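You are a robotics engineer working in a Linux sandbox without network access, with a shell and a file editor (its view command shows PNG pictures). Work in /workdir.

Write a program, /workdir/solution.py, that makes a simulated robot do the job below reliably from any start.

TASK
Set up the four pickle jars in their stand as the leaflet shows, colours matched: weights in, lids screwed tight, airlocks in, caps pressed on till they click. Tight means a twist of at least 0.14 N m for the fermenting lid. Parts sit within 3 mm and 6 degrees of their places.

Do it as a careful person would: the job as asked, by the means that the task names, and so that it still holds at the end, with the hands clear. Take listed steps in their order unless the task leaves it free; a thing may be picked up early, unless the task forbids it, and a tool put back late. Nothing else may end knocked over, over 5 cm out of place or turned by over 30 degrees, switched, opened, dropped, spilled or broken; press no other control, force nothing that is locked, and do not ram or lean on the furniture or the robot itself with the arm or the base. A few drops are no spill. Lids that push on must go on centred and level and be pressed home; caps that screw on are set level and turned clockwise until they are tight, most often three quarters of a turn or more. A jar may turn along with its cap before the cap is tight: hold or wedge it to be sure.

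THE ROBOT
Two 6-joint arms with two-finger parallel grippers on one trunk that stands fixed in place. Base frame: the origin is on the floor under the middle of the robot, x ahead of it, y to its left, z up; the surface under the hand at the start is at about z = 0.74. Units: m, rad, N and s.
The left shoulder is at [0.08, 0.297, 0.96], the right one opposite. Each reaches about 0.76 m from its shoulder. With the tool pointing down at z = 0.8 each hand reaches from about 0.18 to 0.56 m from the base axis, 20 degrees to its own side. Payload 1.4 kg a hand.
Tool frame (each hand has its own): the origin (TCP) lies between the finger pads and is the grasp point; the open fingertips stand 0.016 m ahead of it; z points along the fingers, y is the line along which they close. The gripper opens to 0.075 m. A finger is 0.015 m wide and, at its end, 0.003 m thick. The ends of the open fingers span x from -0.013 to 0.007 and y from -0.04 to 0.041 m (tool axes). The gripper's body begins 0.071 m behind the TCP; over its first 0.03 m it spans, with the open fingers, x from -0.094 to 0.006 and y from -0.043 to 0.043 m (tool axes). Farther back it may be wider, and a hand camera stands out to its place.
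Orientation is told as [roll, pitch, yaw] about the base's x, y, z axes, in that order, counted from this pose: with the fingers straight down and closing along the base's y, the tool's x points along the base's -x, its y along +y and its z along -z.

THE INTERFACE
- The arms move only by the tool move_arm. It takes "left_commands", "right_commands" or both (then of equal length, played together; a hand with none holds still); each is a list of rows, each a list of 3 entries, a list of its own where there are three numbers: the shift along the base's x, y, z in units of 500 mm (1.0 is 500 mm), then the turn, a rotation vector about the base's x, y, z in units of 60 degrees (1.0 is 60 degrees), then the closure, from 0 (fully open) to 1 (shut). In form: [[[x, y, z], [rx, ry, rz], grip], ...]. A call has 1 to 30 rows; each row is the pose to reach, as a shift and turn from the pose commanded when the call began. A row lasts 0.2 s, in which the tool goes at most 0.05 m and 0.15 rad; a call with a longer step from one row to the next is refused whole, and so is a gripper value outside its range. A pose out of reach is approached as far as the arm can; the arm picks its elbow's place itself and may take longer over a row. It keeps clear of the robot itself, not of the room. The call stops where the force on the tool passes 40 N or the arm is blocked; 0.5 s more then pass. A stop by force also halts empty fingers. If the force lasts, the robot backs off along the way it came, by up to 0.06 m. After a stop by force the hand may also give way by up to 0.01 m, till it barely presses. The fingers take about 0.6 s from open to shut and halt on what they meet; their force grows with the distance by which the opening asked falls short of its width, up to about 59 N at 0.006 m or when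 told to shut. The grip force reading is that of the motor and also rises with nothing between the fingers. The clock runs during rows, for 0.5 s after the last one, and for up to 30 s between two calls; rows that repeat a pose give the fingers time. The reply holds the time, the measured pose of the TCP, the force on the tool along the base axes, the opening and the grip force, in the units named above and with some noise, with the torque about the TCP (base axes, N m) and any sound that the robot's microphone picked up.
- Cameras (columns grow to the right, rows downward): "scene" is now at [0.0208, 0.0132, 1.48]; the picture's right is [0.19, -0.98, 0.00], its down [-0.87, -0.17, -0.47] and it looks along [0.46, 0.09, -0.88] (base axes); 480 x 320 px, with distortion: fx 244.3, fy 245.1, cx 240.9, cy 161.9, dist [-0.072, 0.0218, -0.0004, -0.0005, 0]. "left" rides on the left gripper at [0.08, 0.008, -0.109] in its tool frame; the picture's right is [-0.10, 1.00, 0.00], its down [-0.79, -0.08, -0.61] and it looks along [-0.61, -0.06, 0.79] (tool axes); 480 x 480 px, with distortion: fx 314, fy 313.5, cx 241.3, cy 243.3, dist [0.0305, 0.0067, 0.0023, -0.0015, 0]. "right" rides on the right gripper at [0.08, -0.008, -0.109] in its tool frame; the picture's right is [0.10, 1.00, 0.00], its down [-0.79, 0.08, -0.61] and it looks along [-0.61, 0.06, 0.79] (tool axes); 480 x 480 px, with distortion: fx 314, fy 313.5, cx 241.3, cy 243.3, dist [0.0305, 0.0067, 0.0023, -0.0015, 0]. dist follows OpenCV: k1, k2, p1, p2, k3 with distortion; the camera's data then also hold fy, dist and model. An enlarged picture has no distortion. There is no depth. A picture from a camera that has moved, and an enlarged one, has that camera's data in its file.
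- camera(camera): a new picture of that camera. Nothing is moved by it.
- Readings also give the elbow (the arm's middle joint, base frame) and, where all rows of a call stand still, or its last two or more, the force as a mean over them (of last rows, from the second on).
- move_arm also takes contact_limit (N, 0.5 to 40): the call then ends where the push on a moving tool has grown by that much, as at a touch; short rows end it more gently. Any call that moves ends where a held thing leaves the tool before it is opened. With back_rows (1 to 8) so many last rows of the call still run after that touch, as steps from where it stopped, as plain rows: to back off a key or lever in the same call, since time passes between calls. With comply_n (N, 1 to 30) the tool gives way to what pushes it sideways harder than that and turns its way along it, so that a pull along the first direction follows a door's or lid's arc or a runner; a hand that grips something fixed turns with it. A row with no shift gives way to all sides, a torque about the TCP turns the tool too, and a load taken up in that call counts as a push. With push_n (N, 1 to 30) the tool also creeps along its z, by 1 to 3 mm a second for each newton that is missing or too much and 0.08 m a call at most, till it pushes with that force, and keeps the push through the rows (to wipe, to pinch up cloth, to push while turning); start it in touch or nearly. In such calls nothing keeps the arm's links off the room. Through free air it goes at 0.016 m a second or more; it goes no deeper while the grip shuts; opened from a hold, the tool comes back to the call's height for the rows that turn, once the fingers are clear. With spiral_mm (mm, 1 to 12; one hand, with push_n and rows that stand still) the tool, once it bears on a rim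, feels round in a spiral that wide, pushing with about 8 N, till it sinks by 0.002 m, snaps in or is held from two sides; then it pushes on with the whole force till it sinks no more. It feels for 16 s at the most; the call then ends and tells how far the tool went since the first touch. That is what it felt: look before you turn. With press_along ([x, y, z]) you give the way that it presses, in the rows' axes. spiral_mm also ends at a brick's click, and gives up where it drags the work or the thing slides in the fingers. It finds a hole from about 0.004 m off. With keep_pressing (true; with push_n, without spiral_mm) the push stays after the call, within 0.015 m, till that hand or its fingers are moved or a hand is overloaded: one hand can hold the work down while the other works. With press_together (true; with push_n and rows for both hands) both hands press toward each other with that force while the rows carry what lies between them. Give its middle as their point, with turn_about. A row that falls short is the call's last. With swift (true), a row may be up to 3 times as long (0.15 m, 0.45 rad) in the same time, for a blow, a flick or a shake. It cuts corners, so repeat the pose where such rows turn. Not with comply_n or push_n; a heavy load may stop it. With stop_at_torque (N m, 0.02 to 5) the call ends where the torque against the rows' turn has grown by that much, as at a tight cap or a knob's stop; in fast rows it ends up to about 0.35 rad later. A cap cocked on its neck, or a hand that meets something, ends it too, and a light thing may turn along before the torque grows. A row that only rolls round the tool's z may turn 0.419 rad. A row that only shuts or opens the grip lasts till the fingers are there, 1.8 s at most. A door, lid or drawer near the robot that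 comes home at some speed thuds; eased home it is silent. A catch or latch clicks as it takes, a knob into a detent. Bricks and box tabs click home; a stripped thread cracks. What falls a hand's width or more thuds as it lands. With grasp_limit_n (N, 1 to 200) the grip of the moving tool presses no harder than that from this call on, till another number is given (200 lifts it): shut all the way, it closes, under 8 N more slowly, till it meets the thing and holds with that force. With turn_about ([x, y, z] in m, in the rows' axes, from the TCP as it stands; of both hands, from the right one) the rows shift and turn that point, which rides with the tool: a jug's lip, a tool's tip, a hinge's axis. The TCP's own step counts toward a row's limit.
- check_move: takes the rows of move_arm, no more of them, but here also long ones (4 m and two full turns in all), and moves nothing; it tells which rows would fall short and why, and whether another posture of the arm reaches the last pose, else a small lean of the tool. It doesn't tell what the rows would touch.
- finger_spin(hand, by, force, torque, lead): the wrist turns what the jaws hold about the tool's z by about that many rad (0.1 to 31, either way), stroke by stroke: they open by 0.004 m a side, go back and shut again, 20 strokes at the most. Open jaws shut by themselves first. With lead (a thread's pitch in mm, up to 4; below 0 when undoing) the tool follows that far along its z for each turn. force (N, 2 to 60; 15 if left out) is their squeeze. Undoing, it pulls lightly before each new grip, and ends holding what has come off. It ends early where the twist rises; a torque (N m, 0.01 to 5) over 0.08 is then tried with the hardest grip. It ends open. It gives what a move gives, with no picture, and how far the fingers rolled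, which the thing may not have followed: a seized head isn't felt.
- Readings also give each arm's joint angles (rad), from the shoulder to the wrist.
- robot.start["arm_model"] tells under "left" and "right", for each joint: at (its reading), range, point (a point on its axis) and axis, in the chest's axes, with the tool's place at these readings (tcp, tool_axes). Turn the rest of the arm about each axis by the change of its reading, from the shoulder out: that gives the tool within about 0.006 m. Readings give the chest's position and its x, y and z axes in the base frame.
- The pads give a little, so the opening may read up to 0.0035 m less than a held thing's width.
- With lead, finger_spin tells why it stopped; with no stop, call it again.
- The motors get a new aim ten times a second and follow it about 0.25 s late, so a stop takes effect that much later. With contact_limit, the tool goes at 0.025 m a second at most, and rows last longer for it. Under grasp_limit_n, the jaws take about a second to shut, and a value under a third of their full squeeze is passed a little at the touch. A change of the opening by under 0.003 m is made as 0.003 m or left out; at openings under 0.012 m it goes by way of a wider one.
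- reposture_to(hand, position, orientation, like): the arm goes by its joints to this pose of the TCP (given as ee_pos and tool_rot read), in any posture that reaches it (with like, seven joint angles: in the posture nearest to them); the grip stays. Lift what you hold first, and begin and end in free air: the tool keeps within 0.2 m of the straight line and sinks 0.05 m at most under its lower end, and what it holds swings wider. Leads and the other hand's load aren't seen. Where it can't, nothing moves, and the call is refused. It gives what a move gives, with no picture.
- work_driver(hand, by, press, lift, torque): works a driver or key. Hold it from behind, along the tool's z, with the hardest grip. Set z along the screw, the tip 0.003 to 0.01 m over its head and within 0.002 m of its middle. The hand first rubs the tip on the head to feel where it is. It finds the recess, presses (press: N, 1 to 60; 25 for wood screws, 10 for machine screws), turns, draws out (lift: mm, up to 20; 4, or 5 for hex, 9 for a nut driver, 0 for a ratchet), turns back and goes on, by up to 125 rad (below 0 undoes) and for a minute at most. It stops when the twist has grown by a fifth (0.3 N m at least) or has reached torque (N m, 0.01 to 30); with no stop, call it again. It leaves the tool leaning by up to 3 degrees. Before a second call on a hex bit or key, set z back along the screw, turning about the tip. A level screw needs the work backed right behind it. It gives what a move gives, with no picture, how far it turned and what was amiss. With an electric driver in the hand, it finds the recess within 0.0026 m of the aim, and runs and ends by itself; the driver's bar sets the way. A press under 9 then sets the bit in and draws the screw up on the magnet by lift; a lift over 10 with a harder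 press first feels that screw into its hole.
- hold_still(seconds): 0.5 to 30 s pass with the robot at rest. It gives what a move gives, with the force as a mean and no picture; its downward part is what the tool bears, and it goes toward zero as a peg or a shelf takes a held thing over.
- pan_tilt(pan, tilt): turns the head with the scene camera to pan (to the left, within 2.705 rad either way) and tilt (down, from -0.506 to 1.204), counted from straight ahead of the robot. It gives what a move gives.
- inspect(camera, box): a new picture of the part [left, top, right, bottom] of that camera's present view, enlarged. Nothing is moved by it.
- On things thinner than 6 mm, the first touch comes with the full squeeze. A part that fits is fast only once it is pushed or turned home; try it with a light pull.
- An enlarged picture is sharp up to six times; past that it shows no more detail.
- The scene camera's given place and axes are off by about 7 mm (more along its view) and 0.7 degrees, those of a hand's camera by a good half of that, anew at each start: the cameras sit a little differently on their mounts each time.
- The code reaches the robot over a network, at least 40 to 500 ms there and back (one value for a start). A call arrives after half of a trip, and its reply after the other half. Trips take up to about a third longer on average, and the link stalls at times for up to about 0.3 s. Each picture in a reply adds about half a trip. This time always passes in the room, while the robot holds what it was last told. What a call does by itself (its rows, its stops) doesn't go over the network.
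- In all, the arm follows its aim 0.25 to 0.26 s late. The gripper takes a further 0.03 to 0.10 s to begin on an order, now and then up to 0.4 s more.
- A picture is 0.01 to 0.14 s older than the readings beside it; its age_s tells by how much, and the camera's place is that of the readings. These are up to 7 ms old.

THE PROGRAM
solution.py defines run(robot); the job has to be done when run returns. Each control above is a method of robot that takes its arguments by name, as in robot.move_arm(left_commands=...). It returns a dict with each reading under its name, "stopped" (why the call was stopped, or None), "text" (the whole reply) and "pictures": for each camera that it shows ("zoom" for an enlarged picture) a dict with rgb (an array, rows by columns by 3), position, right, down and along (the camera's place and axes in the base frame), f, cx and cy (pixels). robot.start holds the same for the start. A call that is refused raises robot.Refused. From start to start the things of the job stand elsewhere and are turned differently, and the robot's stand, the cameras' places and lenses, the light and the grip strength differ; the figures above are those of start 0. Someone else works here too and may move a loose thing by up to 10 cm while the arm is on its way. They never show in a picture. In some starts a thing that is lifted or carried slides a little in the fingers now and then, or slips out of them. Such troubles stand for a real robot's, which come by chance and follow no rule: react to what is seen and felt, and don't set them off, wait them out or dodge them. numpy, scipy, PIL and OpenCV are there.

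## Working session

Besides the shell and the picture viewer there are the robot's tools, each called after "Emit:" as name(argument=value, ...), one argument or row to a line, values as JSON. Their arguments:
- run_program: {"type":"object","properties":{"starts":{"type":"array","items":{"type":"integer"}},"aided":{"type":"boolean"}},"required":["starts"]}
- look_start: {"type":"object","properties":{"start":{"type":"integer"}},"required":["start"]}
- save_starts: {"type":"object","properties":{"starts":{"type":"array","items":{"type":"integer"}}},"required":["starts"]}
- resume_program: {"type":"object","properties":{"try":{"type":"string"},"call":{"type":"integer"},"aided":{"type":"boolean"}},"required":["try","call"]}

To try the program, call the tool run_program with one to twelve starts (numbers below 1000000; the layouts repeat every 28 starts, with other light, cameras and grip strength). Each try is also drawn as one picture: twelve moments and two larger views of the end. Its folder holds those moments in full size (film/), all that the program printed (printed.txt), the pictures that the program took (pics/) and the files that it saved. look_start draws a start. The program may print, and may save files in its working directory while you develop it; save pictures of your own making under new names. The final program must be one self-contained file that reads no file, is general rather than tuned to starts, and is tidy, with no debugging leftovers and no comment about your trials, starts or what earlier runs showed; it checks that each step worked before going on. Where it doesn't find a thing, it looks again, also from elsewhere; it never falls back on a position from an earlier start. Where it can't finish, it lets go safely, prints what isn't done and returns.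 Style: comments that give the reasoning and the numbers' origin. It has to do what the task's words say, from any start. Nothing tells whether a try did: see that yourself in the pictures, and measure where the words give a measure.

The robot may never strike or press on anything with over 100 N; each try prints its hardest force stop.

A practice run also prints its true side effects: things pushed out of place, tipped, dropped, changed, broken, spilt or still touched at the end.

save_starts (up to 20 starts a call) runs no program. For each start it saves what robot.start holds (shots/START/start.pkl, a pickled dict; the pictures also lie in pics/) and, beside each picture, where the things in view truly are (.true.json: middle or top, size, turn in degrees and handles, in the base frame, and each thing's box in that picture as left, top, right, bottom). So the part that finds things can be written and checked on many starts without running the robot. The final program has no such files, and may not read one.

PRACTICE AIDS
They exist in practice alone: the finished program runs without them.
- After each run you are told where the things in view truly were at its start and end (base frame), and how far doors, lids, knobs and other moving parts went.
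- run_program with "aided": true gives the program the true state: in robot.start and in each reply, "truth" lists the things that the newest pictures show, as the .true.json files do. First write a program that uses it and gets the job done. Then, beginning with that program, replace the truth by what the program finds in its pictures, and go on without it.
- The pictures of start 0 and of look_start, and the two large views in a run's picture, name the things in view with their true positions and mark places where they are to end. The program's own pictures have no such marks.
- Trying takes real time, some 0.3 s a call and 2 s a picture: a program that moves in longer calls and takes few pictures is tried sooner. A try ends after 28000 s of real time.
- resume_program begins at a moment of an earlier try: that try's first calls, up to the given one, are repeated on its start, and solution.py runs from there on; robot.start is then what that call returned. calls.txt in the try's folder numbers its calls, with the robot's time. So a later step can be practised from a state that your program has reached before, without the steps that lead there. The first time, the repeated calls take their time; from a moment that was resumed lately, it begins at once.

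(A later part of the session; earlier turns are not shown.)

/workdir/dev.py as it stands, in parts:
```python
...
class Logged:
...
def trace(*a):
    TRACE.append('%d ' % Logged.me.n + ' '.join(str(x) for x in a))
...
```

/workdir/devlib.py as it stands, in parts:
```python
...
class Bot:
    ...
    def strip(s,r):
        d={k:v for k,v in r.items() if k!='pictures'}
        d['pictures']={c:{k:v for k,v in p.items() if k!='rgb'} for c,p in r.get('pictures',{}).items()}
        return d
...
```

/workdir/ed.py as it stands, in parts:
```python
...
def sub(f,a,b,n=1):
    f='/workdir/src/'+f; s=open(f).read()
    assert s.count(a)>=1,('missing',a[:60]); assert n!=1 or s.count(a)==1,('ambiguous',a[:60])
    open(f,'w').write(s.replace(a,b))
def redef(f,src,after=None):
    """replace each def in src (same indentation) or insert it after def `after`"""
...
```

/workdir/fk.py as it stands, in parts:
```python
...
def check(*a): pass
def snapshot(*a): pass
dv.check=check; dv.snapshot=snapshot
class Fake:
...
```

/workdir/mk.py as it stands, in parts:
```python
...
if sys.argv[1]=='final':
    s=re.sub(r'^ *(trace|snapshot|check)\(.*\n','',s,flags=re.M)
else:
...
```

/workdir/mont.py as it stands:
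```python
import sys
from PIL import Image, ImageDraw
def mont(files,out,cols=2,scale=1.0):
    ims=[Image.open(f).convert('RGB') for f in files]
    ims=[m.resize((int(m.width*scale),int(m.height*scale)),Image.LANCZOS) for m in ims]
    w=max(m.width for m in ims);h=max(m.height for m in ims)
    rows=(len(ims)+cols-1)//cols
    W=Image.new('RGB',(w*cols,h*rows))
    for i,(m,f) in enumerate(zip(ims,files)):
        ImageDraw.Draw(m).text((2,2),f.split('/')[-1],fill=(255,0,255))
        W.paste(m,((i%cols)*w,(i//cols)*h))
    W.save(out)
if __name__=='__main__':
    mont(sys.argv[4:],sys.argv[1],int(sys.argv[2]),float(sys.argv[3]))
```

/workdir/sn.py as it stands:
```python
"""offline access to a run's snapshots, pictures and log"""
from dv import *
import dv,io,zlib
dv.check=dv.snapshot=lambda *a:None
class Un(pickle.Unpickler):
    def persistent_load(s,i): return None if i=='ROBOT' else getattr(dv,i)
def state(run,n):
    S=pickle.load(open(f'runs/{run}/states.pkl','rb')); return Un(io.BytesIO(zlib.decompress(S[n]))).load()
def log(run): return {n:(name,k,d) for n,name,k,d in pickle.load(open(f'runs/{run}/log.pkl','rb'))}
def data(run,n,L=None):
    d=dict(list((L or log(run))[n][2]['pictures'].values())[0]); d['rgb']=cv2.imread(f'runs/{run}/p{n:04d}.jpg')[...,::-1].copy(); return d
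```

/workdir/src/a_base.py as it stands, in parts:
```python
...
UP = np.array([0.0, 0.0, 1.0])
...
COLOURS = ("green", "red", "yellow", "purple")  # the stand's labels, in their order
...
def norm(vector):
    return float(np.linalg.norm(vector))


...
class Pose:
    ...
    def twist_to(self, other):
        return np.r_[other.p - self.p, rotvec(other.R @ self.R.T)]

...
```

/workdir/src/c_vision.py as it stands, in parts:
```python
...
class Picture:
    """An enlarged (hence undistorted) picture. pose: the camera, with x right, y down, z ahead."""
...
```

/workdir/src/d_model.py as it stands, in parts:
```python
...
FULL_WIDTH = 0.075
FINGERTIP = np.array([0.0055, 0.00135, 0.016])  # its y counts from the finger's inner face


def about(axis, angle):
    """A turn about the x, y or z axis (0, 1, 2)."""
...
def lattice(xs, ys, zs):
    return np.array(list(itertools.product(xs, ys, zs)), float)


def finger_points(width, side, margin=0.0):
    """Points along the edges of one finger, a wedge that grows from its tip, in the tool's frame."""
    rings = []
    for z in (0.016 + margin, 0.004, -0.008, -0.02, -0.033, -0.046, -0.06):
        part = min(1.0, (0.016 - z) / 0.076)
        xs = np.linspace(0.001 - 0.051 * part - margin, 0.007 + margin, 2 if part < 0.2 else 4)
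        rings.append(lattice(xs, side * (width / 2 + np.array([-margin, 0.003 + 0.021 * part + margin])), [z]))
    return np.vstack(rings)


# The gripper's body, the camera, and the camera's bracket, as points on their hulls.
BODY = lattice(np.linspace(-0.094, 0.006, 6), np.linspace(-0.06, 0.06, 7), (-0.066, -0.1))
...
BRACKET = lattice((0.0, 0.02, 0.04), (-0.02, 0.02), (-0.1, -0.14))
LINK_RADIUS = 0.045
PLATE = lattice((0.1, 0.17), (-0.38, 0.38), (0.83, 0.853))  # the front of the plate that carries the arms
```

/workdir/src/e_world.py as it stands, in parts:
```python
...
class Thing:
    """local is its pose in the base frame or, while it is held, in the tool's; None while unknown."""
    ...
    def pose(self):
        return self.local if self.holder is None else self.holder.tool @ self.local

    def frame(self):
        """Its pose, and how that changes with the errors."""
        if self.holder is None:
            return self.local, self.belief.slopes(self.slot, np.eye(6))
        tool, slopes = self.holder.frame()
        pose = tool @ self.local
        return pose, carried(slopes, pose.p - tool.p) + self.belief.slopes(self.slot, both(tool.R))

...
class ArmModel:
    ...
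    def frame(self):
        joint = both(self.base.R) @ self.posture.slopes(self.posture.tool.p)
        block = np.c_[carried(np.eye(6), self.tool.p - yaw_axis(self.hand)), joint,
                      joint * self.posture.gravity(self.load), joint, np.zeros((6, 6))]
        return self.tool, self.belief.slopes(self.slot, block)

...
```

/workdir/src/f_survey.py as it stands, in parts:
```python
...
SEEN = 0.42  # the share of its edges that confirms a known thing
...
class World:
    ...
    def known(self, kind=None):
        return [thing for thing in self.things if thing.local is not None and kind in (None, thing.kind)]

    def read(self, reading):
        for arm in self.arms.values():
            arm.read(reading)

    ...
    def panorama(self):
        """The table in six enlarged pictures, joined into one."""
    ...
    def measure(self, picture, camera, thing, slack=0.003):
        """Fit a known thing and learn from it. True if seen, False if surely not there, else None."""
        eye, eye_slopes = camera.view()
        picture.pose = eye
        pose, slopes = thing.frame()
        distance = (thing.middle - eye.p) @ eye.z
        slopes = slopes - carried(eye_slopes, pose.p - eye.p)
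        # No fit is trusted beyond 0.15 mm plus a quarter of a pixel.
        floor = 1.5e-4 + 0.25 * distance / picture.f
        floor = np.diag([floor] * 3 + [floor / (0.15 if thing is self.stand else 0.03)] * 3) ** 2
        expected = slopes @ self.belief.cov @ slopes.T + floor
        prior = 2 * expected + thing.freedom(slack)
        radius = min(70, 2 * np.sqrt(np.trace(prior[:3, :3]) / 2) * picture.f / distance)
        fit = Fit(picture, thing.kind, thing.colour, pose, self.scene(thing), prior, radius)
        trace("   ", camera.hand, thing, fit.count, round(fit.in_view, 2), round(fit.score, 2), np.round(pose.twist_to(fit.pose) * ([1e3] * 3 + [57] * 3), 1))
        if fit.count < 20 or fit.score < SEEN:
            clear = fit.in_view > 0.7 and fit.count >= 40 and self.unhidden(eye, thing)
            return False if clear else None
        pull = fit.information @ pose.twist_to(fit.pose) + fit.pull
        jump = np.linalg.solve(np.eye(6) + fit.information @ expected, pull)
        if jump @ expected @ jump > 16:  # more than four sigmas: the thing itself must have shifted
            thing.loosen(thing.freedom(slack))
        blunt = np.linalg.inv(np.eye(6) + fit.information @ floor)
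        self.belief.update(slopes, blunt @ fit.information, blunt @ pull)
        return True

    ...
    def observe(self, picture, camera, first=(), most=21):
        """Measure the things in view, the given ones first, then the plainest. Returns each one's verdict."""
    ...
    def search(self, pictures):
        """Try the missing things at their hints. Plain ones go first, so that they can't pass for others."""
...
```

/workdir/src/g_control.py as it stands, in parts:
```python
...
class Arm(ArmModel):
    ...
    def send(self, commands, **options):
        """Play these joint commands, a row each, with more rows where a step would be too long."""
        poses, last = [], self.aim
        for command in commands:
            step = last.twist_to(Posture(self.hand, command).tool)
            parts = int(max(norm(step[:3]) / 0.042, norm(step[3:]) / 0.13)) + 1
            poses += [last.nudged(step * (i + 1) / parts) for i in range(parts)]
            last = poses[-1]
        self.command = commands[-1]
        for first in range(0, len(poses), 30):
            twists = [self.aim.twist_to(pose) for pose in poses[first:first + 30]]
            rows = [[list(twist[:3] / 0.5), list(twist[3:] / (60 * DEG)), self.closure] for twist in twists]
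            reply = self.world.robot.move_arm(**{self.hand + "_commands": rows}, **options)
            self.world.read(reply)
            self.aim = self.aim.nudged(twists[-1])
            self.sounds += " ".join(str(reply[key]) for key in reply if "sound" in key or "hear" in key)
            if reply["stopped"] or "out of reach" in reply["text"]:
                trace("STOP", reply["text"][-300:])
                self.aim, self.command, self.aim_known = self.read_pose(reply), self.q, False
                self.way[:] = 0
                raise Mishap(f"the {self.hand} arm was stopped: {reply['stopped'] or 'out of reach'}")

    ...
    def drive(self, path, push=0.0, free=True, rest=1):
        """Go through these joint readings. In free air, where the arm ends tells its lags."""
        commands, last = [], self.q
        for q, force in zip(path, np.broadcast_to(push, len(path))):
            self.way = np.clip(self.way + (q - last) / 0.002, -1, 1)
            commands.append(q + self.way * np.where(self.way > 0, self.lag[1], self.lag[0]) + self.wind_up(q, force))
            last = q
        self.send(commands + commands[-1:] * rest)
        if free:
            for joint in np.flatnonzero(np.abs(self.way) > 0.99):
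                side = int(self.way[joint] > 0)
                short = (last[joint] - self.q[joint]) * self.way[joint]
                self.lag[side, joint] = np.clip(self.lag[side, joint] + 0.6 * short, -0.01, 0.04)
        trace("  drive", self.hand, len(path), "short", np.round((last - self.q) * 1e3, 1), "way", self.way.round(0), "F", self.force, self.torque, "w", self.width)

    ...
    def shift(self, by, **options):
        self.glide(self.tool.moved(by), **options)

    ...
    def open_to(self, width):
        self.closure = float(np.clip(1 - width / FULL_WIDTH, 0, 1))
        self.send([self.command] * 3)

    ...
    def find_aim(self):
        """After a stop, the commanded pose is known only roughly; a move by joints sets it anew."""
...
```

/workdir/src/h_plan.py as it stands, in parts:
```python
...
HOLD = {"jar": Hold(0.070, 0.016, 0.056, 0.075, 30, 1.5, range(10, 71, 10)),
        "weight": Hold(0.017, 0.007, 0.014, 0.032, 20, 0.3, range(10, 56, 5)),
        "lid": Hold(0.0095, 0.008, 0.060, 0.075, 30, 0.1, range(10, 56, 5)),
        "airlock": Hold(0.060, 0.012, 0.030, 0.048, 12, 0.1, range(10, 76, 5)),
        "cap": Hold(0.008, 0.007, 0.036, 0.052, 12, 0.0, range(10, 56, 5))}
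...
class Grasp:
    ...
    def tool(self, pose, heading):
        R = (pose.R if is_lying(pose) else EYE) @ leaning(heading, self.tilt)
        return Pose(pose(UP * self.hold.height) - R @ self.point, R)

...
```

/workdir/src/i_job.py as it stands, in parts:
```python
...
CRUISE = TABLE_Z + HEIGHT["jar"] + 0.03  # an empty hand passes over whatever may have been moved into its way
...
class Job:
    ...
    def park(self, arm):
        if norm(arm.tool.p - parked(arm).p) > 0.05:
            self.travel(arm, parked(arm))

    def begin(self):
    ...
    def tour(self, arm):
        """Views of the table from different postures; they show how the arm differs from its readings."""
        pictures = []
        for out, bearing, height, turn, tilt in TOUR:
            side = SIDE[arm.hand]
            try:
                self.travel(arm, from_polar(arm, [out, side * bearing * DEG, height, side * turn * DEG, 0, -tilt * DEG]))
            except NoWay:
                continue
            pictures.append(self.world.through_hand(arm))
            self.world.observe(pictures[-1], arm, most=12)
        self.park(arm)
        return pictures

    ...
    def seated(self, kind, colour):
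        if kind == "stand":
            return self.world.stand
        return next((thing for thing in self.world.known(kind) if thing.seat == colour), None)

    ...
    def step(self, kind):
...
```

View /workdir/tmp/m.png

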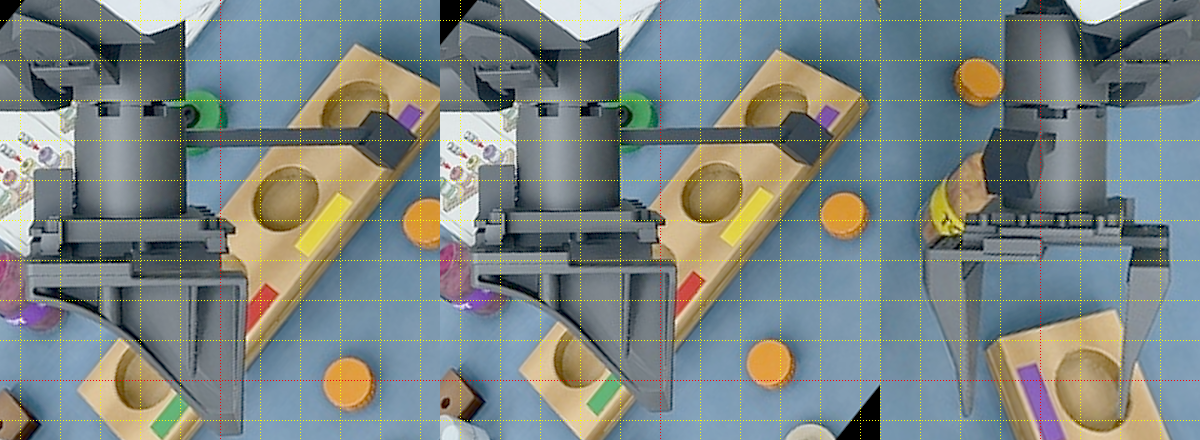

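```bash
cd /workdir && ls runs/012_start1/film | tr '\n' ' '; grep "^4[678] \|^5[01] " runs/012_start1/trace.txt | cut -c1-150; python3 mont.py tmp/m.png 3 1 runs/012_start1/p0047.jpg runs/012_start1/p0051.jpg runs/012_start1/p0048.jpg
```

```text
00_0s.png 01_10s.png 02_23s.png 03_38s.png 04_54s.png 05_62s.png 06_74s.png 07_86s.png 08_100s.png 09_116s.png 10_123s.png 11_131s.png 46   drive right 19 short [-2.3  6.6 -1.6  1.  -5.4 -0.2] way [ 1.  1.  1. -1.  1.  1.] F [-0.6 -0.7  0.6] [0.02 0.02 0.  ] w 0.0749
47     right yellow jar 198 1.0 0.79 [ 0.9  1.2  0.2  0.1 -0.8  0. ]
47     right stand 110 0.25 1.0 [ 1.6  0.5 -1.3 -0.1 -0.2 -0.3]
47     right green lid 196 1.0 0.96 [ 2.   2.2 -1.7 -0.5  0.6  0. ]
47     right cap 167 1.0 0.99 [ 0.2 -0.  -0.5  0.7  0.2 -0. ]
48     scene yellow jar 193 0.97 0.82 [ 6.3  2.7  0.4 -0.1 -0.9 -0. ]
48     scene stand 224 0.5 1.0 [ 1.9  3.   0.3 -0.1  0.1  0.7]
48     scene red lid 232 1.0 0.99 [ 5.3  1.5 -0.3  0.7  0.3  0. ]
48     scene green lid 231 1.0 0.97 [ 1.9  3.8 -0.2 -0.7  1.3 -0. ]
48     scene green jar 181 0.94 0.66 [7.  2.6 0.5 0.7 0.5 0. ]
48     scene cap 126 1.0 1.0 [3.4 1.7 0.2 0.5 0.1 0. ]
48   TRUTH yellow jar [16.3  3.5  0.6] z 0.787 tilt 0/0.2
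50   drive right 7 short [-0.3 -2.9  9.  -9.9  3.  -1.3] way [-0.  1.  1. -1. -1.  1.] F [0.1 0.8 0.4] [-0.01  0.02 -0.01] w 0.0749
51     right yellow jar 201 1.0 0.79 [-4.6 -2.5  0.4  0.4 -0.3 -0.1]
51     right green lid 129 0.66 1.0 [ 1.5 -2.7 -0.  -0.4 -0.9 -0.1]
51     right cap 173 1.0 1.0 [ 1.   0.1 -1.   0.6 -0.1  0. ]
51   TRUTH yellow jar [11.4  2.   0.7] z 0.787 tilt 0/0.2
```

View /workdir/tmp/m.png

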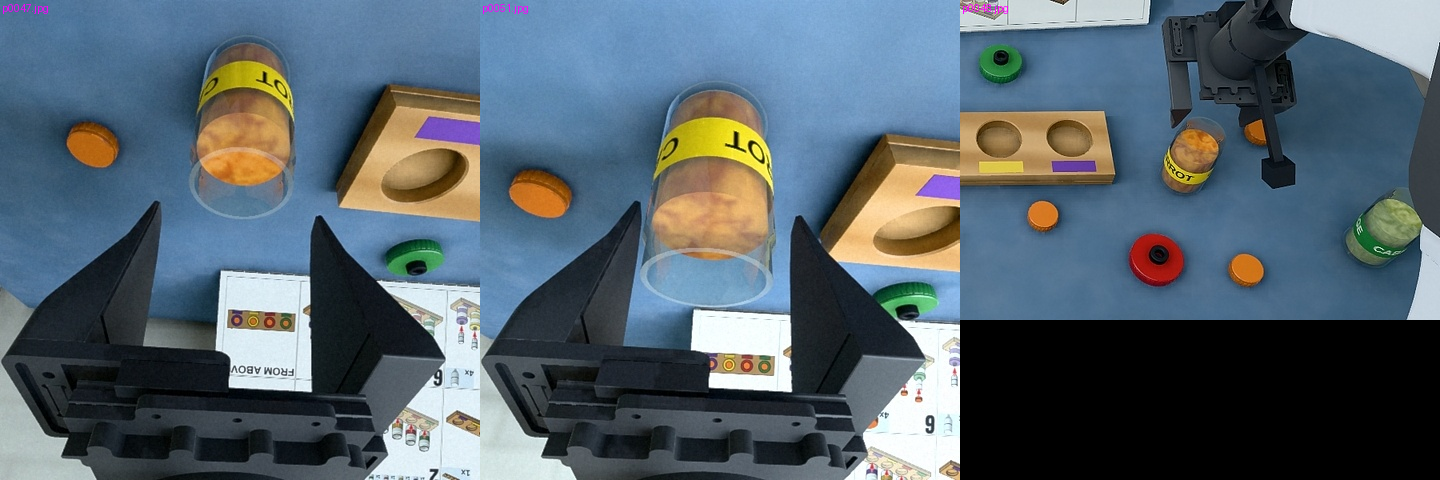

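```bash
cd /workdir && cat > t6.py <<'EOF'
from sn import *
run='012_start1'; L=log(run)
t0=Picture(data(run,4,L)).told
for n,(name,k,d) in L.items():
    if name in('inspect','camera') and k['camera']=='scene':
        p=Picture(data(run,n,L)); print(n,(t0.twist_to(p.told)*([1e3]*3+[57]*3)).round(2),round(p.f),k.get('box'))
j=state(run,36); print(t0.twist_to(j.world.head.pose)*([1e3]*3+[57]*3))
EOF
python3 t6.py; grep "^1[02] *     \(scene\|left\)" runs/012_start1/trace.txt | cut -c1-150 | head -40; grep "^36   TRUTH" runs/012_start1/trace.txt | sed 's/ z 0.[0-9]* tilt [0-9.\/]*//g'
```

```text
4 [0. 0. 0. 0. 0. 0.] 239 None
5 [0. 0. 0. 0. 0. 0.] 656 [8, 58, 170, 168]
6 [0. 0. 0. 0. 0. 0.] 655 [8, 166, 170, 276]
7 [0. 0. 0. 0. 0. 0.] 684 [162, 58, 324, 168]
8 [0. 0. 0. 0. 0. 0.] 681 [162, 166, 324, 276]
9 [0. 0. 0. 0. 0. 0.] 652 [316, 58, 478, 168]
10 [0. 0. 0. 0. 0. 0.] 651 [316, 166, 478, 276]
38 [0. 0. 0. 0. 0. 0.] 588 [149, 90, 341, 218]
40 [0. 0. 0. 0. 0. 0.] 577 [220, 95, 412, 223]
43 [0. 0. 0. 0. 0. 0.] 583 [112, 64, 304, 192]
48 [0. 0. 0. 0. 0. 0.] 692 [245, 117, 405, 223]
[ 9.4626 -1.4275 -1.865   0.0888  0.4694  0.0411]
10     scene stand 448 1.0 1.0 [-4.3  0.2  6.3 -0.2 -0.6  0. ]
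10     scene stand 448 1.0 1.0 [ 0.1 -0.   0.1 -0.  -0.  -0. ]
10     scene yellow lid 231 1.0 1.0 [-7.7  1.3  0.   0.1 -0.7  0.1]
10     scene red lid 232 1.0 1.0 [-3.6  2.5 -0.5  0.2 -0.4 -0.2]
10     scene purple lid 232 1.0 0.95 [-1.7 -1.6  0.1 -0.8 -0.3  0. ]
10     scene red jar 206 1.0 0.78 [-1.4 -2.   1.2  0.3 -0.   0. ]
10     scene yellow jar 203 1.0 0.82 [-1.6  3.2  0.6 -0.2 -1.  -0. ]
10     scene green lid 232 1.0 0.99 [-4.7  0.7 -0.5 -0.2  1.1 -0. ]
10     scene green jar 194 1.0 0.71 [-1.2  6.1  2.3  0.6  0.4 -0.1]
10     scene purple jar 188 1.0 0.77 [-2.6 -1.8 -0.   0.4 -0.7  0. ]
10     scene weight 132 1.0 0.91 [ 1.5 -1.1 -0.1 -0.5 -0.1 -0. ]
10     scene weight 127 1.0 0.93 [ 1.5 -2.1 -0.2 -0.6  0.1 -0. ]
10     scene weight 112 1.0 0.93 [-0.  -2.6 -0.4 -0.2 -0.3 -0. ]
10     scene cap 129 1.0 1.0 [ 0.3 -0.3  0.1  0.  -0.6 -0. ]
10     scene weight 105 1.0 0.95 [-0.1 -2.5 -0.4 -0.1 -0.  -0. ]
10     scene cap 126 1.0 1.0 [-0.2  1.   0.1  0.1 -0.7  0. ]
10     scene cap 120 1.0 1.0 [ 0.5  3.  -0.1  0.2  0.  -0. ]
10     scene cap 111 1.0 0.99 [-2.3  4.6 -0.3  0.7  0.5 -0. ]
10     scene airlock 196 1.0 0.58 [ 0.4 -2.2 -0.7  0.  -0.7 -0. ]
10     scene airlock 185 1.0 0.69 [-1.9 -0.6 -0.3  0.  -0.7 -0. ]
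10     scene airlock 140 1.0 0.67 [-1.8  1.   0.3 -0.  -0.1 -2.4]
10     scene airlock 171 1.0 0.69 [-1.2 -2.7 -1.2 -0.2 -0.4 -0. ]
12     left stand 353 0.79 1.0 [-7.3 -1.6 12.4 -0.1 -1.6  0.8]
12     left yellow lid 226 1.0 1.0 [-0.1  0.3  1.3 -0.4 -1.3  0. ]
12     left purple lid 231 1.0 0.92 [ 0.2 -0.6 -0.6 -1.5 -0.2 -0. ]
12     left weight 131 1.0 0.93 [ 0.3  0.4 -0.4 -0.2 -0.5 -0. ]
12     left red lid 0 0.0 0.0 [0. 0. 0. 0. 0. 0.]
12     left purple jar 47 0.3 0.94 [-2.  -1.4 -0.1  0.1  0.9 -0. ]
12     left green lid 97 0.63 0.98 [ 1.7  0.2 -0.1 -0.7 -0.2  0. ]
12     left yellow jar 57 0.41 0.89 [-0.2 -0.   0.  -0.5 -0.2 -0. ]
12     left cap 123 1.0 1.0 [ 0.2  0.6 -0.4 -0.  -0.4  0. ]
12     left green jar 0 0.0 0.0 [0. 0. 0. 0. 0. 0.]
12     left cap 113 1.0 1.0 [ 0.6  0.2 -0.5  0.4  0.   0. ]
12     left cap 0 0.0 0.0 [0. 0. 0. 0. 0. 0.]
36   TRUTH stand [10.   1.   0.6]; green jar [9.5 1.6 0.5]; red jar [13.2  2.6  0.6]; yellow jar [10.4  1.1  0.6]; purple jar [13.3  1.4  0.5]; weight [12.2  2.8  0.5]; weight [11.9  2.1  0.5]; weight [10.9  4.   0.5]; weight [14.3  4.6  0.5]; green lid [11.6  0.6 -0.1]; red lid [10.1  1.7 -0.1]; airlock [12.8  4.3 -0. ]; airlock [11.2  5.9 -0. ]; airlock [13.5  0.8  0. ]; cap [11.4  1.3  0.5]
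```

```bash
cd /workdir && cat >> sn.py <<'EOF'
class End(Exception): pass
class Replay:
    """serves a run's logged replies in order; the calls must come in the same order"""
    Refused=RuntimeError
    def __init__(s,run,n=0,last=10**9):
        s.run,s.L,s.n,s.last=run,log(run),n,last
        if n==0:
            s.start=s.L[0][2]
            for c,p in s.start['pictures'].items(): p['rgb']=np.zeros((320 if c=='scene' else 480,480,3),np.uint8)
        Replay.me=s
    def __getattr__(s,name):
        def call(**k):
            s.n+=1
            if s.n not in s.L or s.n>s.last: raise End()
            nm,kk,d=s.L[s.n]; assert nm==name,(s.n,nm,name)
            if name in('inspect','camera'): return dict(d,pictures={list(d['pictures'])[0]:data(s.run,s.n,s.L)})
            return d
        return call
def truth(L):
    T=[]
    for n in sorted(L):
        for t in L[n][2].get('truth') or []:
            if not any(norm(np.array(u['centre'])-t['centre'])<0.02 for u in T): T.append(t)
    return T
def errors(W,T):
    E=[];P=[]
    for t in W.known():
        m=t.pose((0,-0.007,0.0135)) if t.kind=='stand' else t.middle
        x=min(T,key=lambda x:norm(np.array(x['centre'])-m))
        if norm(np.array(x['centre'])-m)<0.03: E.append((m-x['centre'])[:2]); P.append(m[:2]-[0.5,0])
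    E,P=np.array(E),np.array(P)
    A=np.vstack([np.c_[np.ones(len(P)),0*P[:,0],-P[:,1],P[:,0]],np.c_[0*P[:,0],np.ones(len(P)),P[:,0],P[:,1]]]); b=np.r_[E[:,0],E[:,1]]
    x=np.linalg.lstsq(A,b,rcond=None)[0]; r=b-A@x
    return f'shift {x[:2]*1e3} rot {x[2]*57:.2f} scale {x[3]*100:.2f}% rms {r.std()*1e3:.2f} max {abs(r).max()*1e3:.1f}'
EOF
cat > t7.py <<'EOF'
from sn import *
R=Replay(sys.argv[1],last=int(sys.argv[2])); T=truth(R.L); j=Job(R); W=j.world
_l=Thing.loosen
def loosen(s,d,keep=1.0):
    if keep: print('   loosen',R.n,s)
    _l(s,d,keep)
Thing.loosen=loosen
_o=World.observe
def obs(s,p,c,*a,**k):
    v=_o(s,p,c,*a,**k); print(R.n,c.hand,errors(W,T),'head',(Picture(data(R.run,4,R.L)).told.twist_to(W.head.pose)*([1e3]*3+[57]*3)).round(2)); return v
World.observe=obs
try: j.begin()
except End: pass
for a in W.arms.values(): print(a.errors[:3]*1e3,a.errors[3:].round(4)*57)
EOF
python3 t7.py 012_start1 36
```

```text
10 scene shift [14.0641  4.1064] rot 0.36 scale -0.03% rms 1.07 max 2.6 head [ 9.31 -8.05 -3.23  0.47  0.42  0.2 ]
12 left shift [13.9801  4.0727] rot 0.38 scale -0.04% rms 0.96 max 2.3 head [ 8.97 -6.84 -3.44  0.39  0.39  0.18]
14 left shift [13.9755  4.0157] rot 0.38 scale -0.01% rms 0.91 max 2.2 head [ 8.92 -6.27 -3.23  0.36  0.4   0.17]
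16 left shift [13.9326  4.0839] rot 0.37 scale -0.09% rms 0.66 max 1.8 head [ 9.7  -3.75 -2.96  0.24  0.45  0.09]
18 left shift [13.9447  4.0621] rot 0.38 scale -0.07% rms 0.68 max 1.8 head [ 9.66 -4.26 -2.9   0.26  0.45  0.11]
20 left shift [13.934   4.0696] rot 0.38 scale -0.10% rms 0.55 max 1.6 head [ 9.88 -3.06 -2.83  0.2   0.46  0.08]
22 left shift [13.9295  4.0725] rot 0.37 scale -0.11% rms 0.48 max 1.4 head [ 9.99 -2.57 -2.72  0.18  0.47  0.06]
   loosen 25 weight
   loosen 25 green lid
   loosen 25 cap
   loosen 25 purple jar
   loosen 25 cap
25 right shift [13.1544  2.9665] rot 0.22 scale 0.08% rms 2.66 max 8.3 head [ 9.88 -2.61 -2.8   0.16  0.46  0.08]
   loosen 27 stand
   loosen 27 red jar
   loosen 27 weight
   loosen 27 airlock
27 right shift [13.2053  2.2962] rot 0.09 scale -0.03% rms 2.77 max 5.9 head [ 9.87 -2.66 -2.76  0.16  0.46  0.09]
   loosen 29 red lid
   loosen 29 yellow jar
   loosen 29 cap
   loosen 29 cap
29 right shift [11.8387  2.3229] rot -0.14 scale 0.17% rms 2.04 max 6.6 head [ 9.84 -1.98 -2.69  0.16  0.46  0.01]
   loosen 31 green jar
31 right shift [11.5288  2.0952] rot -0.19 scale 0.26% rms 1.39 max 3.1 head [ 9.78 -2.25 -2.72  0.16  0.46  0.04]
33 right shift [11.4496  1.8452] rot -0.19 scale 0.32% rms 1.28 max 3.1 head [ 9.83 -2.38 -2.67  0.15  0.46  0.06]
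35 right shift [11.3759  1.8327] rot -0.18 scale 0.33% rms 1.25 max 3.1 head [ 9.69 -2.58 -2.78  0.16  0.45  0.08]
[16.5894 -0.1957 -0.3894] [ 0.0513 -0.9576  0.2166 -0.5415 -0.0171  0.2166  0.7239 -0.9804 -1.4421  0.      0.0399  0.0912  0.4218  0.1539  0.1482 -0.     -0.     -0.      0.      0.0114 -0.0114]
[1.0648 5.6029 2.1749] [ 0.1026 -0.456   0.114   0.2679 -0.6042 -0.1938 -1.995   1.7556 -4.2636  0.      0.0513  0.0741  0.2907  0.1425  0.1482 -0.     -0.      0.0285  0.      0.0513 -0.0285]
```

```bash
cd /workdir && grep "^2[57] *     " runs/012_start1/trace.txt | cut -c1-150
```

```text
25     right stand 354 0.79 0.52 [ -3.1 -18.6 -26.9   0.1   3.5  -1.6]
25     right red lid 155 0.68 0.15 [-13.6  -2.4   3.8  -0.6  -0.1  -0.7]
25     right yellow lid 0 0.05 0.0 [0. 0. 0. 0. 0. 0.]
25     right purple lid 189 1.0 0.87 [ 2.   4.9  1.9  0.5 -1.  -0.2]
25     right weight 111 0.94 0.93 [-8.9  2.8  1.6 -0.  -0.8 -0.4]
25     right green lid 63 0.38 0.98 [ -6.2 -14.1  -0.1   0.2  -0.9  -0.5]
25     right red jar 0 0.0 0.0 [0. 0. 0. 0. 0. 0.]
25     right cap 125 1.0 1.0 [-14.2  -2.5  -0.5  -0.4  -0.9  -0.4]
25     right purple jar 134 1.0 0.56 [ 5.1 -8.   0.9 -1.   1.1 -0.3]
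25     right cap 115 1.0 1.0 [-6.8 -0.9 -0.4  0.4 -0.9 -0.1]
25     right weight 0 0.0 0.0 [0. 0. 0. 0. 0. 0.]
25     right weight 0 0.0 0.0 [0. 0. 0. 0. 0. 0.]
27     right stand 390 0.87 0.99 [-8.2 -7.3  3.6  0.7 -0.8 -2.4]
27     right yellow lid 245 1.0 1.0 [-0.8  1.8 -1.   0.3 -0.3 -0.1]
27     right purple lid 237 1.0 0.97 [ 1.6 -2.  -0.6 -0.3 -0.5 -0.1]
27     right weight 147 1.0 0.9 [ 1.5 -0.8 -0.1  0.3 -0.2  0. ]
27     right red jar 172 1.0 0.89 [ 3.1 -2.3  2.1  0.4 -0.5 -0. ]
27     right green lid 0 0.0 0.0 [0. 0. 0. 0. 0. 0.]
27     right cap 140 1.0 1.0 [ 1.   0.3 -0.4 -0.4 -0.1 -0. ]
27     right cap 135 1.0 1.0 [ 1.8  0.5 -0.5 -0.4  0.1  0. ]
27     right purple jar 151 1.0 0.89 [-2.8 -1.8  1.   0.2 -0.2 -0. ]
27     right weight 44 1.0 0.93 [ 7.7 -0.7  0.9  0.4 -0.2 -0.2]
27     right airlock 113 1.0 0.62 [-0.6 -7.1 -0.3 -0.  -0.  -0.1]
27     right airlock 89 0.59 0.58 [ 3.6 -1.4  0.2  0.   0.4 -0.1]
```

```bash
cd /workdir && cat > /tmp/ed1.py <<'EOF'
import sys; sys.path.insert(0,'/workdir')
from ed import *
redef('f_survey.py','''
    def align(self, picture, arm):
        """Large corrections are not linear, so a first pass only brings an arm's model near the truth.

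        Round things of a colour of their own come first: a wide search can't mistake them."""
        cov, head, poses = self.belief.cov.copy(), self.head.pose, [thing.local for thing in self.things]
        self.observe(picture, arm, self.known("lid") + self.known("jar"), 7)
        self.belief.cov, self.head.pose = cov, head
        for thing, pose in zip(self.things, poses):
            thing.local = pose
''',after='observe')
sub('f_survey.py','''        if fit.count < 20 or fit.score < SEEN:
''','''        # The wider the search, the better a chance match can be; the stand's straight edges match easily.
        least = 0.75 if thing is self.stand else np.interp(radius * distance / picture.f, (0.015, 0.04), (SEEN, 0.65))
        if fit.count < 20 or fit.score < least:
''')
sub('i_job.py','''            self.world.observe(pictures[-1], arm, most=12)
''','''            if len(pictures) <= 3:
                self.world.align(pictures[-1], arm)
            self.world.observe(pictures[-1], arm, most=12)
''')
redef('d_model.py','''
def finger_points(width, side, margin=0.0):
    """Points along the edges of one finger, a wedge that grows from its tip, in the tool's frame."""
    rings = []
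    for z, back in FINGER_EDGE:
        xs = np.linspace(back - margin, 0.007 + margin, 2 + int(-back / 0.018))
        ys = width / 2 + np.array([-margin, 0.003 + 0.33 * (0.016 - z) + margin])
        rings.append(lattice(xs, side * ys, [z + margin]))
    return np.vstack(rings)
''')
sub('d_model.py','''FINGERTIP = np.array([0.0055, 0.00135, 0.016])  # its y counts from the finger's inner face
''','''FINGERTIP = np.array([0.0055, 0.00135, 0.016])  # its y counts from the finger's inner face
# A finger's sloping edge (z, x), from a picture of the hand's side; its other edge is straight.
FINGER_EDGE = ((0.016, -0.005), (0.008, -0.013), (0.0, -0.021), (-0.01, -0.031), (-0.02, -0.041), (-0.033, -0.059), (-0.046, -0.092))
''')
s=open('/workdir/src/d_model.py').read()
a=s.index("# The gripper's body, the camera"); b=s.index('LINK_RADIUS =')
s=s[:a]+'''# The gripper's body, the camera and its stalk, as points on their hulls, from the same picture.
BODY = np.vstack([lattice(np.linspace(-0.096, 0.007, 6), np.linspace(-0.063, 0.063, 7), [-0.056]),
                  lattice(np.linspace(-0.096, 0.007, 4), (-0.04, 0, 0.04), [-0.085])])
CAMERA = np.array([(x, y, z) for x, z in ((0.068, -0.122), (0.084, -0.105), (0.1, -0.119), (0.084, -0.135)) for y in (-0.02, 0.02)])
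BRACKET = lattice((-0.015, 0.005, 0.025, 0.045), (-0.012, 0.012), (-0.115, -0.127))
'''+s[b:]
open('/workdir/src/d_model.py','w').write(s)
EOF
python3 /tmp/ed1.py; python3 t7.py 012_start1 36
```

```text
10 scene shift [14.0641  4.1064] rot 0.36 scale -0.03% rms 1.07 max 2.6 head [ 9.31 -8.05 -3.23  0.47  0.42  0.2 ]
12 left shift [13.9659  4.1565] rot 0.36 scale -0.02% rms 1.06 max 2.5 head [ 9.22 -7.93 -3.23  0.46  0.42  0.2 ]
12 left shift [14.0681  4.039 ] rot 0.37 scale -0.04% rms 0.98 max 2.4 head [ 9.29 -7.25 -3.33  0.42  0.41  0.19]
14 left shift [14.0677  3.9829] rot 0.38 scale -0.01% rms 0.91 max 2.2 head [ 9.31 -6.52 -2.98  0.38  0.42  0.17]
14 left shift [14.0591  4.0036] rot 0.37 scale -0.02% rms 0.91 max 2.2 head [ 9.19 -6.48 -3.13  0.38  0.41  0.17]
16 left shift [14.0316  4.0711] rot 0.35 scale -0.02% rms 0.89 max 2.2 head [ 9.62 -6.23 -2.82  0.37  0.45  0.15]
16 left shift [14.0414  4.0075] rot 0.38 scale -0.08% rms 0.70 max 1.8 head [ 9.56 -4.39 -3.13  0.26  0.43  0.12]
18 left shift [14.055   3.9904] rot 0.38 scale -0.05% rms 0.73 max 1.9 head [ 9.49 -4.94 -3.06  0.29  0.43  0.13]
20 left shift [14.0462  3.9973] rot 0.38 scale -0.08% rms 0.64 max 1.8 head [ 9.56 -3.92 -3.12  0.24  0.43  0.1 ]
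22 left shift [14.0385  4.0056] rot 0.38 scale -0.10% rms 0.52 max 1.4 head [ 9.85 -3.11 -2.93  0.2   0.45  0.08]
25 right shift [13.9765  3.9994] rot 0.33 scale -0.13% rms 0.54 max 1.4 head [ 9.63 -2.94 -3.3   0.21  0.43  0.04]
25 right shift [14.0454  3.9722] rot 0.38 scale -0.10% rms 0.51 max 1.4 head [10.17 -3.28 -2.69  0.2   0.48  0.09]
27 right shift [14.0072  3.9837] rot 0.35 scale -0.11% rms 0.51 max 1.4 head [10.36 -3.01 -2.58  0.2   0.49  0.06]
27 right shift [14.0377  3.958 ] rot 0.39 scale -0.10% rms 0.50 max 1.4 head [10.39 -3.2  -2.47  0.2   0.5   0.09]
29 right shift [14.0449  3.9108] rot 0.40 scale -0.09% rms 0.49 max 1.5 head [10.39 -3.12 -2.36  0.18  0.5   0.09]
29 right shift [14.033   3.9589] rot 0.39 scale -0.07% rms 0.45 max 1.5 head [10.2  -2.22 -2.26  0.14  0.49  0.06]
31 right shift [14.0342  3.8978] rot 0.40 scale -0.05% rms 0.42 max 1.5 head [10.4  -1.89 -1.93  0.12  0.52  0.06]
33 right shift [14.0491  3.8498] rot 0.42 scale -0.04% rms 0.41 max 1.5 head [10.57 -1.69 -1.75  0.1   0.53  0.06]
35 right shift [14.0629  3.8504] rot 0.43 scale -0.03% rms 0.39 max 1.5 head [10.48 -1.8  -1.75  0.1   0.52  0.08]
[17.4976  0.0557 -0.8937] [ 0.0399 -0.8835  0.2451 -0.4902 -0.1824  0.2337  0.8379 -1.0089 -1.5561  0.      0.0399  0.0855  0.4446  0.1539  0.1482 -0.     -0.      0.      0.      0.0114 -0.0114]
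[ 7.6006  4.8871 -0.0853] [ 0.0855 -0.6669  0.3876  0.7353 -0.3021 -0.0684 -2.2116  1.9152 -4.4517  0.      0.0456  0.0855  0.3078  0.1482  0.1482 -0.      0.      0.0114  0.      0.0285  0.0057]
```

```bash
cd /workdir
cat >> dev.py <<'EOF'
RECORDS = []
def record(*a):
    RECORDS.append((Logged.me.n,) + a); pickle.dump(RECORDS, open('records.pkl', 'wb')) if len(RECORDS) % 10 == 0 else None
EOF
sed -i 's/(trace|snapshot|check)/(trace|snapshot|check|record)/' mk.py; sed -i 's/^dv.check=check;/dv.record=dv.check=check;/' fk.py; sed -i 's/^dv.check=dv.snapshot=/dv.record=dv.check=dv.snapshot=/' sn.py
cat > /tmp/ed1.py <<'EOF'
import sys; sys.path.insert(0,'/workdir')
from ed import *
sub('g_control.py','''        self.send(commands + commands[-1:] * rest)
''','''        record("from", self.hand, self.q, np.array(path), np.array(commands), self.load, push, free)
        self.send(commands + commands[-1:] * rest)
        record("to", self.hand, self.q, self.force, self.torque, self.way.copy())
''')
sub('g_control.py','trace("STOP", reply["text"][-300:])','trace("STOP", reply["stopped"], self.width, self.force)')
sub('g_control.py','''            self.sounds += " ".join(str(reply[key]) for key in reply if "sound" in key or "hear" in key)
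''','''            self.sounds += " ".join(str(reply[key]) for key in reply if "sound" in key or "hear" in key)
            trace("TAIL", reply["text"].split("head pan")[1].split("\\n", 1)[1]) if reply["text"].split("head pan")[-1].strip().count("\\n") else None
''')
redef('e_world.py','''
    def forget(self):
        self.local = self.holder = self.seat = None
''',after='rest')
redef('i_job.py','''
    def survey(self, doubted=()):
        """With both arms out of the way, check all that is known and look for what is not."""
        world = self.world
        for arm in world.arms.values():
            self.park(arm)
        picture = world.panorama()
        for thing, verdict in world.observe(picture, world.head).items():
            if verdict is False or (verdict is None and thing in doubted):
                trace("LOST", thing, thing.pose.p, verdict)
                thing.forget()
        world.search([picture])
        world.observe(picture, world.head)
        trace("missing", [str(thing) for thing in world.things if thing.local is None])

    def recover(self):
        doubted = []
        for arm in self.world.arms.values():
            thing = arm.held
            if thing and abs(arm.width - HOLD[thing.kind].width) > 0.005:
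                arm.held, arm.load = None, 0.0
                thing.forget()
            if not arm.held:
                arm.open_to(FULL_WIDTH)
            if arm.tool.p[2] < CRUISE + 0.03:
                arm.shift(UP * (CRUISE + 0.03 - arm.tool.p[2]), free=arm.aim_known)
            arm.find_aim()
        self.survey(doubted)
''',after='begin')
EOF
python3 /tmp/ed1.py
cat > x1.py <<'EOF'
def stage(job,kind,most=7):
    while most and not all(job.seated(kind,c) for c in COLOURS):
        most-=1
        try: job.step(kind)
        except Mishap as e:
            trace('MISHAP',e); print(Logged.me.n,e); job.recover()
        snapshot(job)
def main(robot):
    job=Job(robot); job.begin(); snapshot(job)
    stage(job,'jar'); stage(job,'weight')
EOF
python3 mk.py x1.py
```

```text
(no output)
```

Emit:
run_program(
  starts=[1,3],
  aided=true,
)

```text
start 1: the program ran to its end; ended at 561 s after 341 calls; force stops 0; side effects: none; picture: runs/013_start1/film.png
truly, at the start (base frame, m): pickle stand middle [0.527, -0.023, 0.753], turned -90.0 degrees; fermenting cabbage jar middle [0.39, -0.499, 0.787], turned 27.0 degrees; pickling weight middle [0.331, 0.046, 0.751], turned -9.0 degrees; fermenting radish jar middle [0.431, 0.289, 0.787], turned -85.0 degrees; pickling weight middle [0.511, 0.494, 0.751], turned 21.0 degrees; airlock middle [0.653, 0.055, 0.777], turned 59.0 degrees; fermenting carrot jar middle [0.489, -0.298, 0.787], turned -74.0 degrees; pickling weight middle [0.494, 0.412, 0.751], turned 170.0 degrees; fermenting beetroot jar middle [0.677, 0.137, 0.787], turned 79.0 degrees; pickling weight middle [0.322, 0.264, 0.751], turned -93.0 degrees; airlock middle [0.56, 0.236, 0.777], turned -117.0 degrees; fermenting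 lid middle [0.674, -0.078, 0.753], turned 22.0 degrees; airlock cap middle [0.4, 0.014, 0.746], turned -39.0 degrees; fermenting lid middle [0.372, -0.244, 0.753], turned -87.0 degrees; airlock cap middle [0.359, -0.346, 0.746], turned -107.0 degrees; fermenting lid middle [0.326, 0.148, 0.753], turned 143.0 degrees
truly, at the end (base frame, m): pickle stand middle [0.526, -0.023, 0.753], turned -90.0 degrees; fermenting cabbage jar middle [0.531, 0.112, 0.798], turned 112.0 degrees; pickling weight middle [0.531, -0.158, 0.832], turned -43.0 degrees; airlock middle [0.704, 0.434, 0.777], turned 89.0 degrees; fermenting radish jar middle [0.531, 0.022, 0.798], turned -128.0 degrees; pickling weight middle [0.53, -0.069, 0.832], turned -39.0 degrees; airlock middle [0.653, 0.055, 0.777], turned 59.0 degrees; fermenting carrot jar middle [0.531, -0.069, 0.798], turned -49.0 degrees; pickling weight middle [0.529, 0.021, 0.832], turned 126.0 degrees; fermenting beetroot jar middle [0.531, -0.157, 0.798], turned 113.0 degrees; pickling weight middle [0.53, 0.109, 0.832], turned -108.0 degrees; airlock middle [0.55, 0.182, 0.755], turned 91.0 degrees; fermenting lid middle [0.674, -0.078, 0.753], turned 22.0 degrees; airlock cap middle [0.4, 0.014, 0.746], turned -39.0 degrees; fermenting lid middle [0.372, -0.244, 0.753], turned -87.0 degrees; airlock cap middle [0.359, -0.346, 0.746], turned -107.0 degrees
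135 the purple jar is not where it was
156 the left arm was stopped: stopped in row 5 (left hand): the held thing left the tool; the commanded pose is now the measured one

start 3: the program ran to its end; ended at 449 s after 316 calls; force stops 0; side effects: none; picture: runs/013_start3/film.png
truly, at the start (base frame, m): pickle stand middle [0.413, -0.077, 0.753], turned -91.0 degrees; fermenting cabbage jar middle [0.429, -0.345, 0.787], turned -116.0 degrees; pickling weight middle [0.44, 0.47, 0.751], turned 50.0 degrees; airlock middle [0.577, 0.199, 0.777], turned -142.0 degrees; fermenting radish jar middle [0.647, 0.332, 0.787], turned 131.0 degrees; pickling weight middle [0.582, 0.05, 0.751], turned -54.0 degrees; airlock middle [0.561, -0.055, 0.777], turned -158.0 degrees; fermenting carrot jar middle [0.554, -0.141, 0.787], turned -105.0 degrees; pickling weight middle [0.291, 0.405, 0.751], turned -101.0 degrees; airlock middle [0.274, 0.253, 0.777], turned 179.0 degrees; fermenting beetroot jar middle [0.434, 0.184, 0.787], turned -173.0 degrees; pickling weight middle [0.42, 0.301, 0.751], turned 101.0 degrees; airlock middle [0.31, 0.129, 0.777], turned 25.0 degrees; fermenting lid middle [0.302, -0.009, 0.753], turned -144.0 degrees; airlock cap middle [0.343, -0.43, 0.746], turned 64.0 degrees; fermenting lid middle [0.307, -0.244, 0.753], turned -90.0 degrees
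truly, at the end (base frame, m): pickle stand middle [0.415, -0.077, 0.753], turned -91.0 degrees; fermenting cabbage jar middle [0.423, 0.057, 0.798], turned -47.0 degrees; pickling weight middle [0.42, -0.032, 0.832], turned -18.0 degrees; airlock middle [0.577, 0.199, 0.777], turned -142.0 degrees; fermenting radish jar middle [0.42, -0.032, 0.798], turned 69.0 degrees; pickling weight middle [0.417, -0.122, 0.832], turned -64.0 degrees; airlock middle [0.561, -0.055, 0.777], turned -158.0 degrees; fermenting carrot jar middle [0.418, -0.122, 0.798], turned -96.0 degrees; pickling weight middle [0.291, 0.405, 0.751], turned -101.0 degrees; airlock middle [0.274, 0.253, 0.777], turned 179.0 degrees; fermenting beetroot jar middle [0.418, -0.212, 0.798], turned 178.0 degrees; pickling weight middle [0.424, 0.055, 0.832], turned 65.0 degrees; airlock middle [0.31, 0.129, 0.777], turned 25.0 degrees; fermenting lid middle [0.302, -0.009, 0.753], turned -144.0 degrees; airlock cap middle [0.343, -0.43, 0.746], turned 64.0 degrees; fermenting lid middle [0.307, -0.244, 0.753], turned -90.0 degrees
260 the left arm was stopped: out of reach
275 the left arm was stopped: out of reach
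290 the left arm was stopped: out of reach
305 the left arm was stopped: out of reach
```

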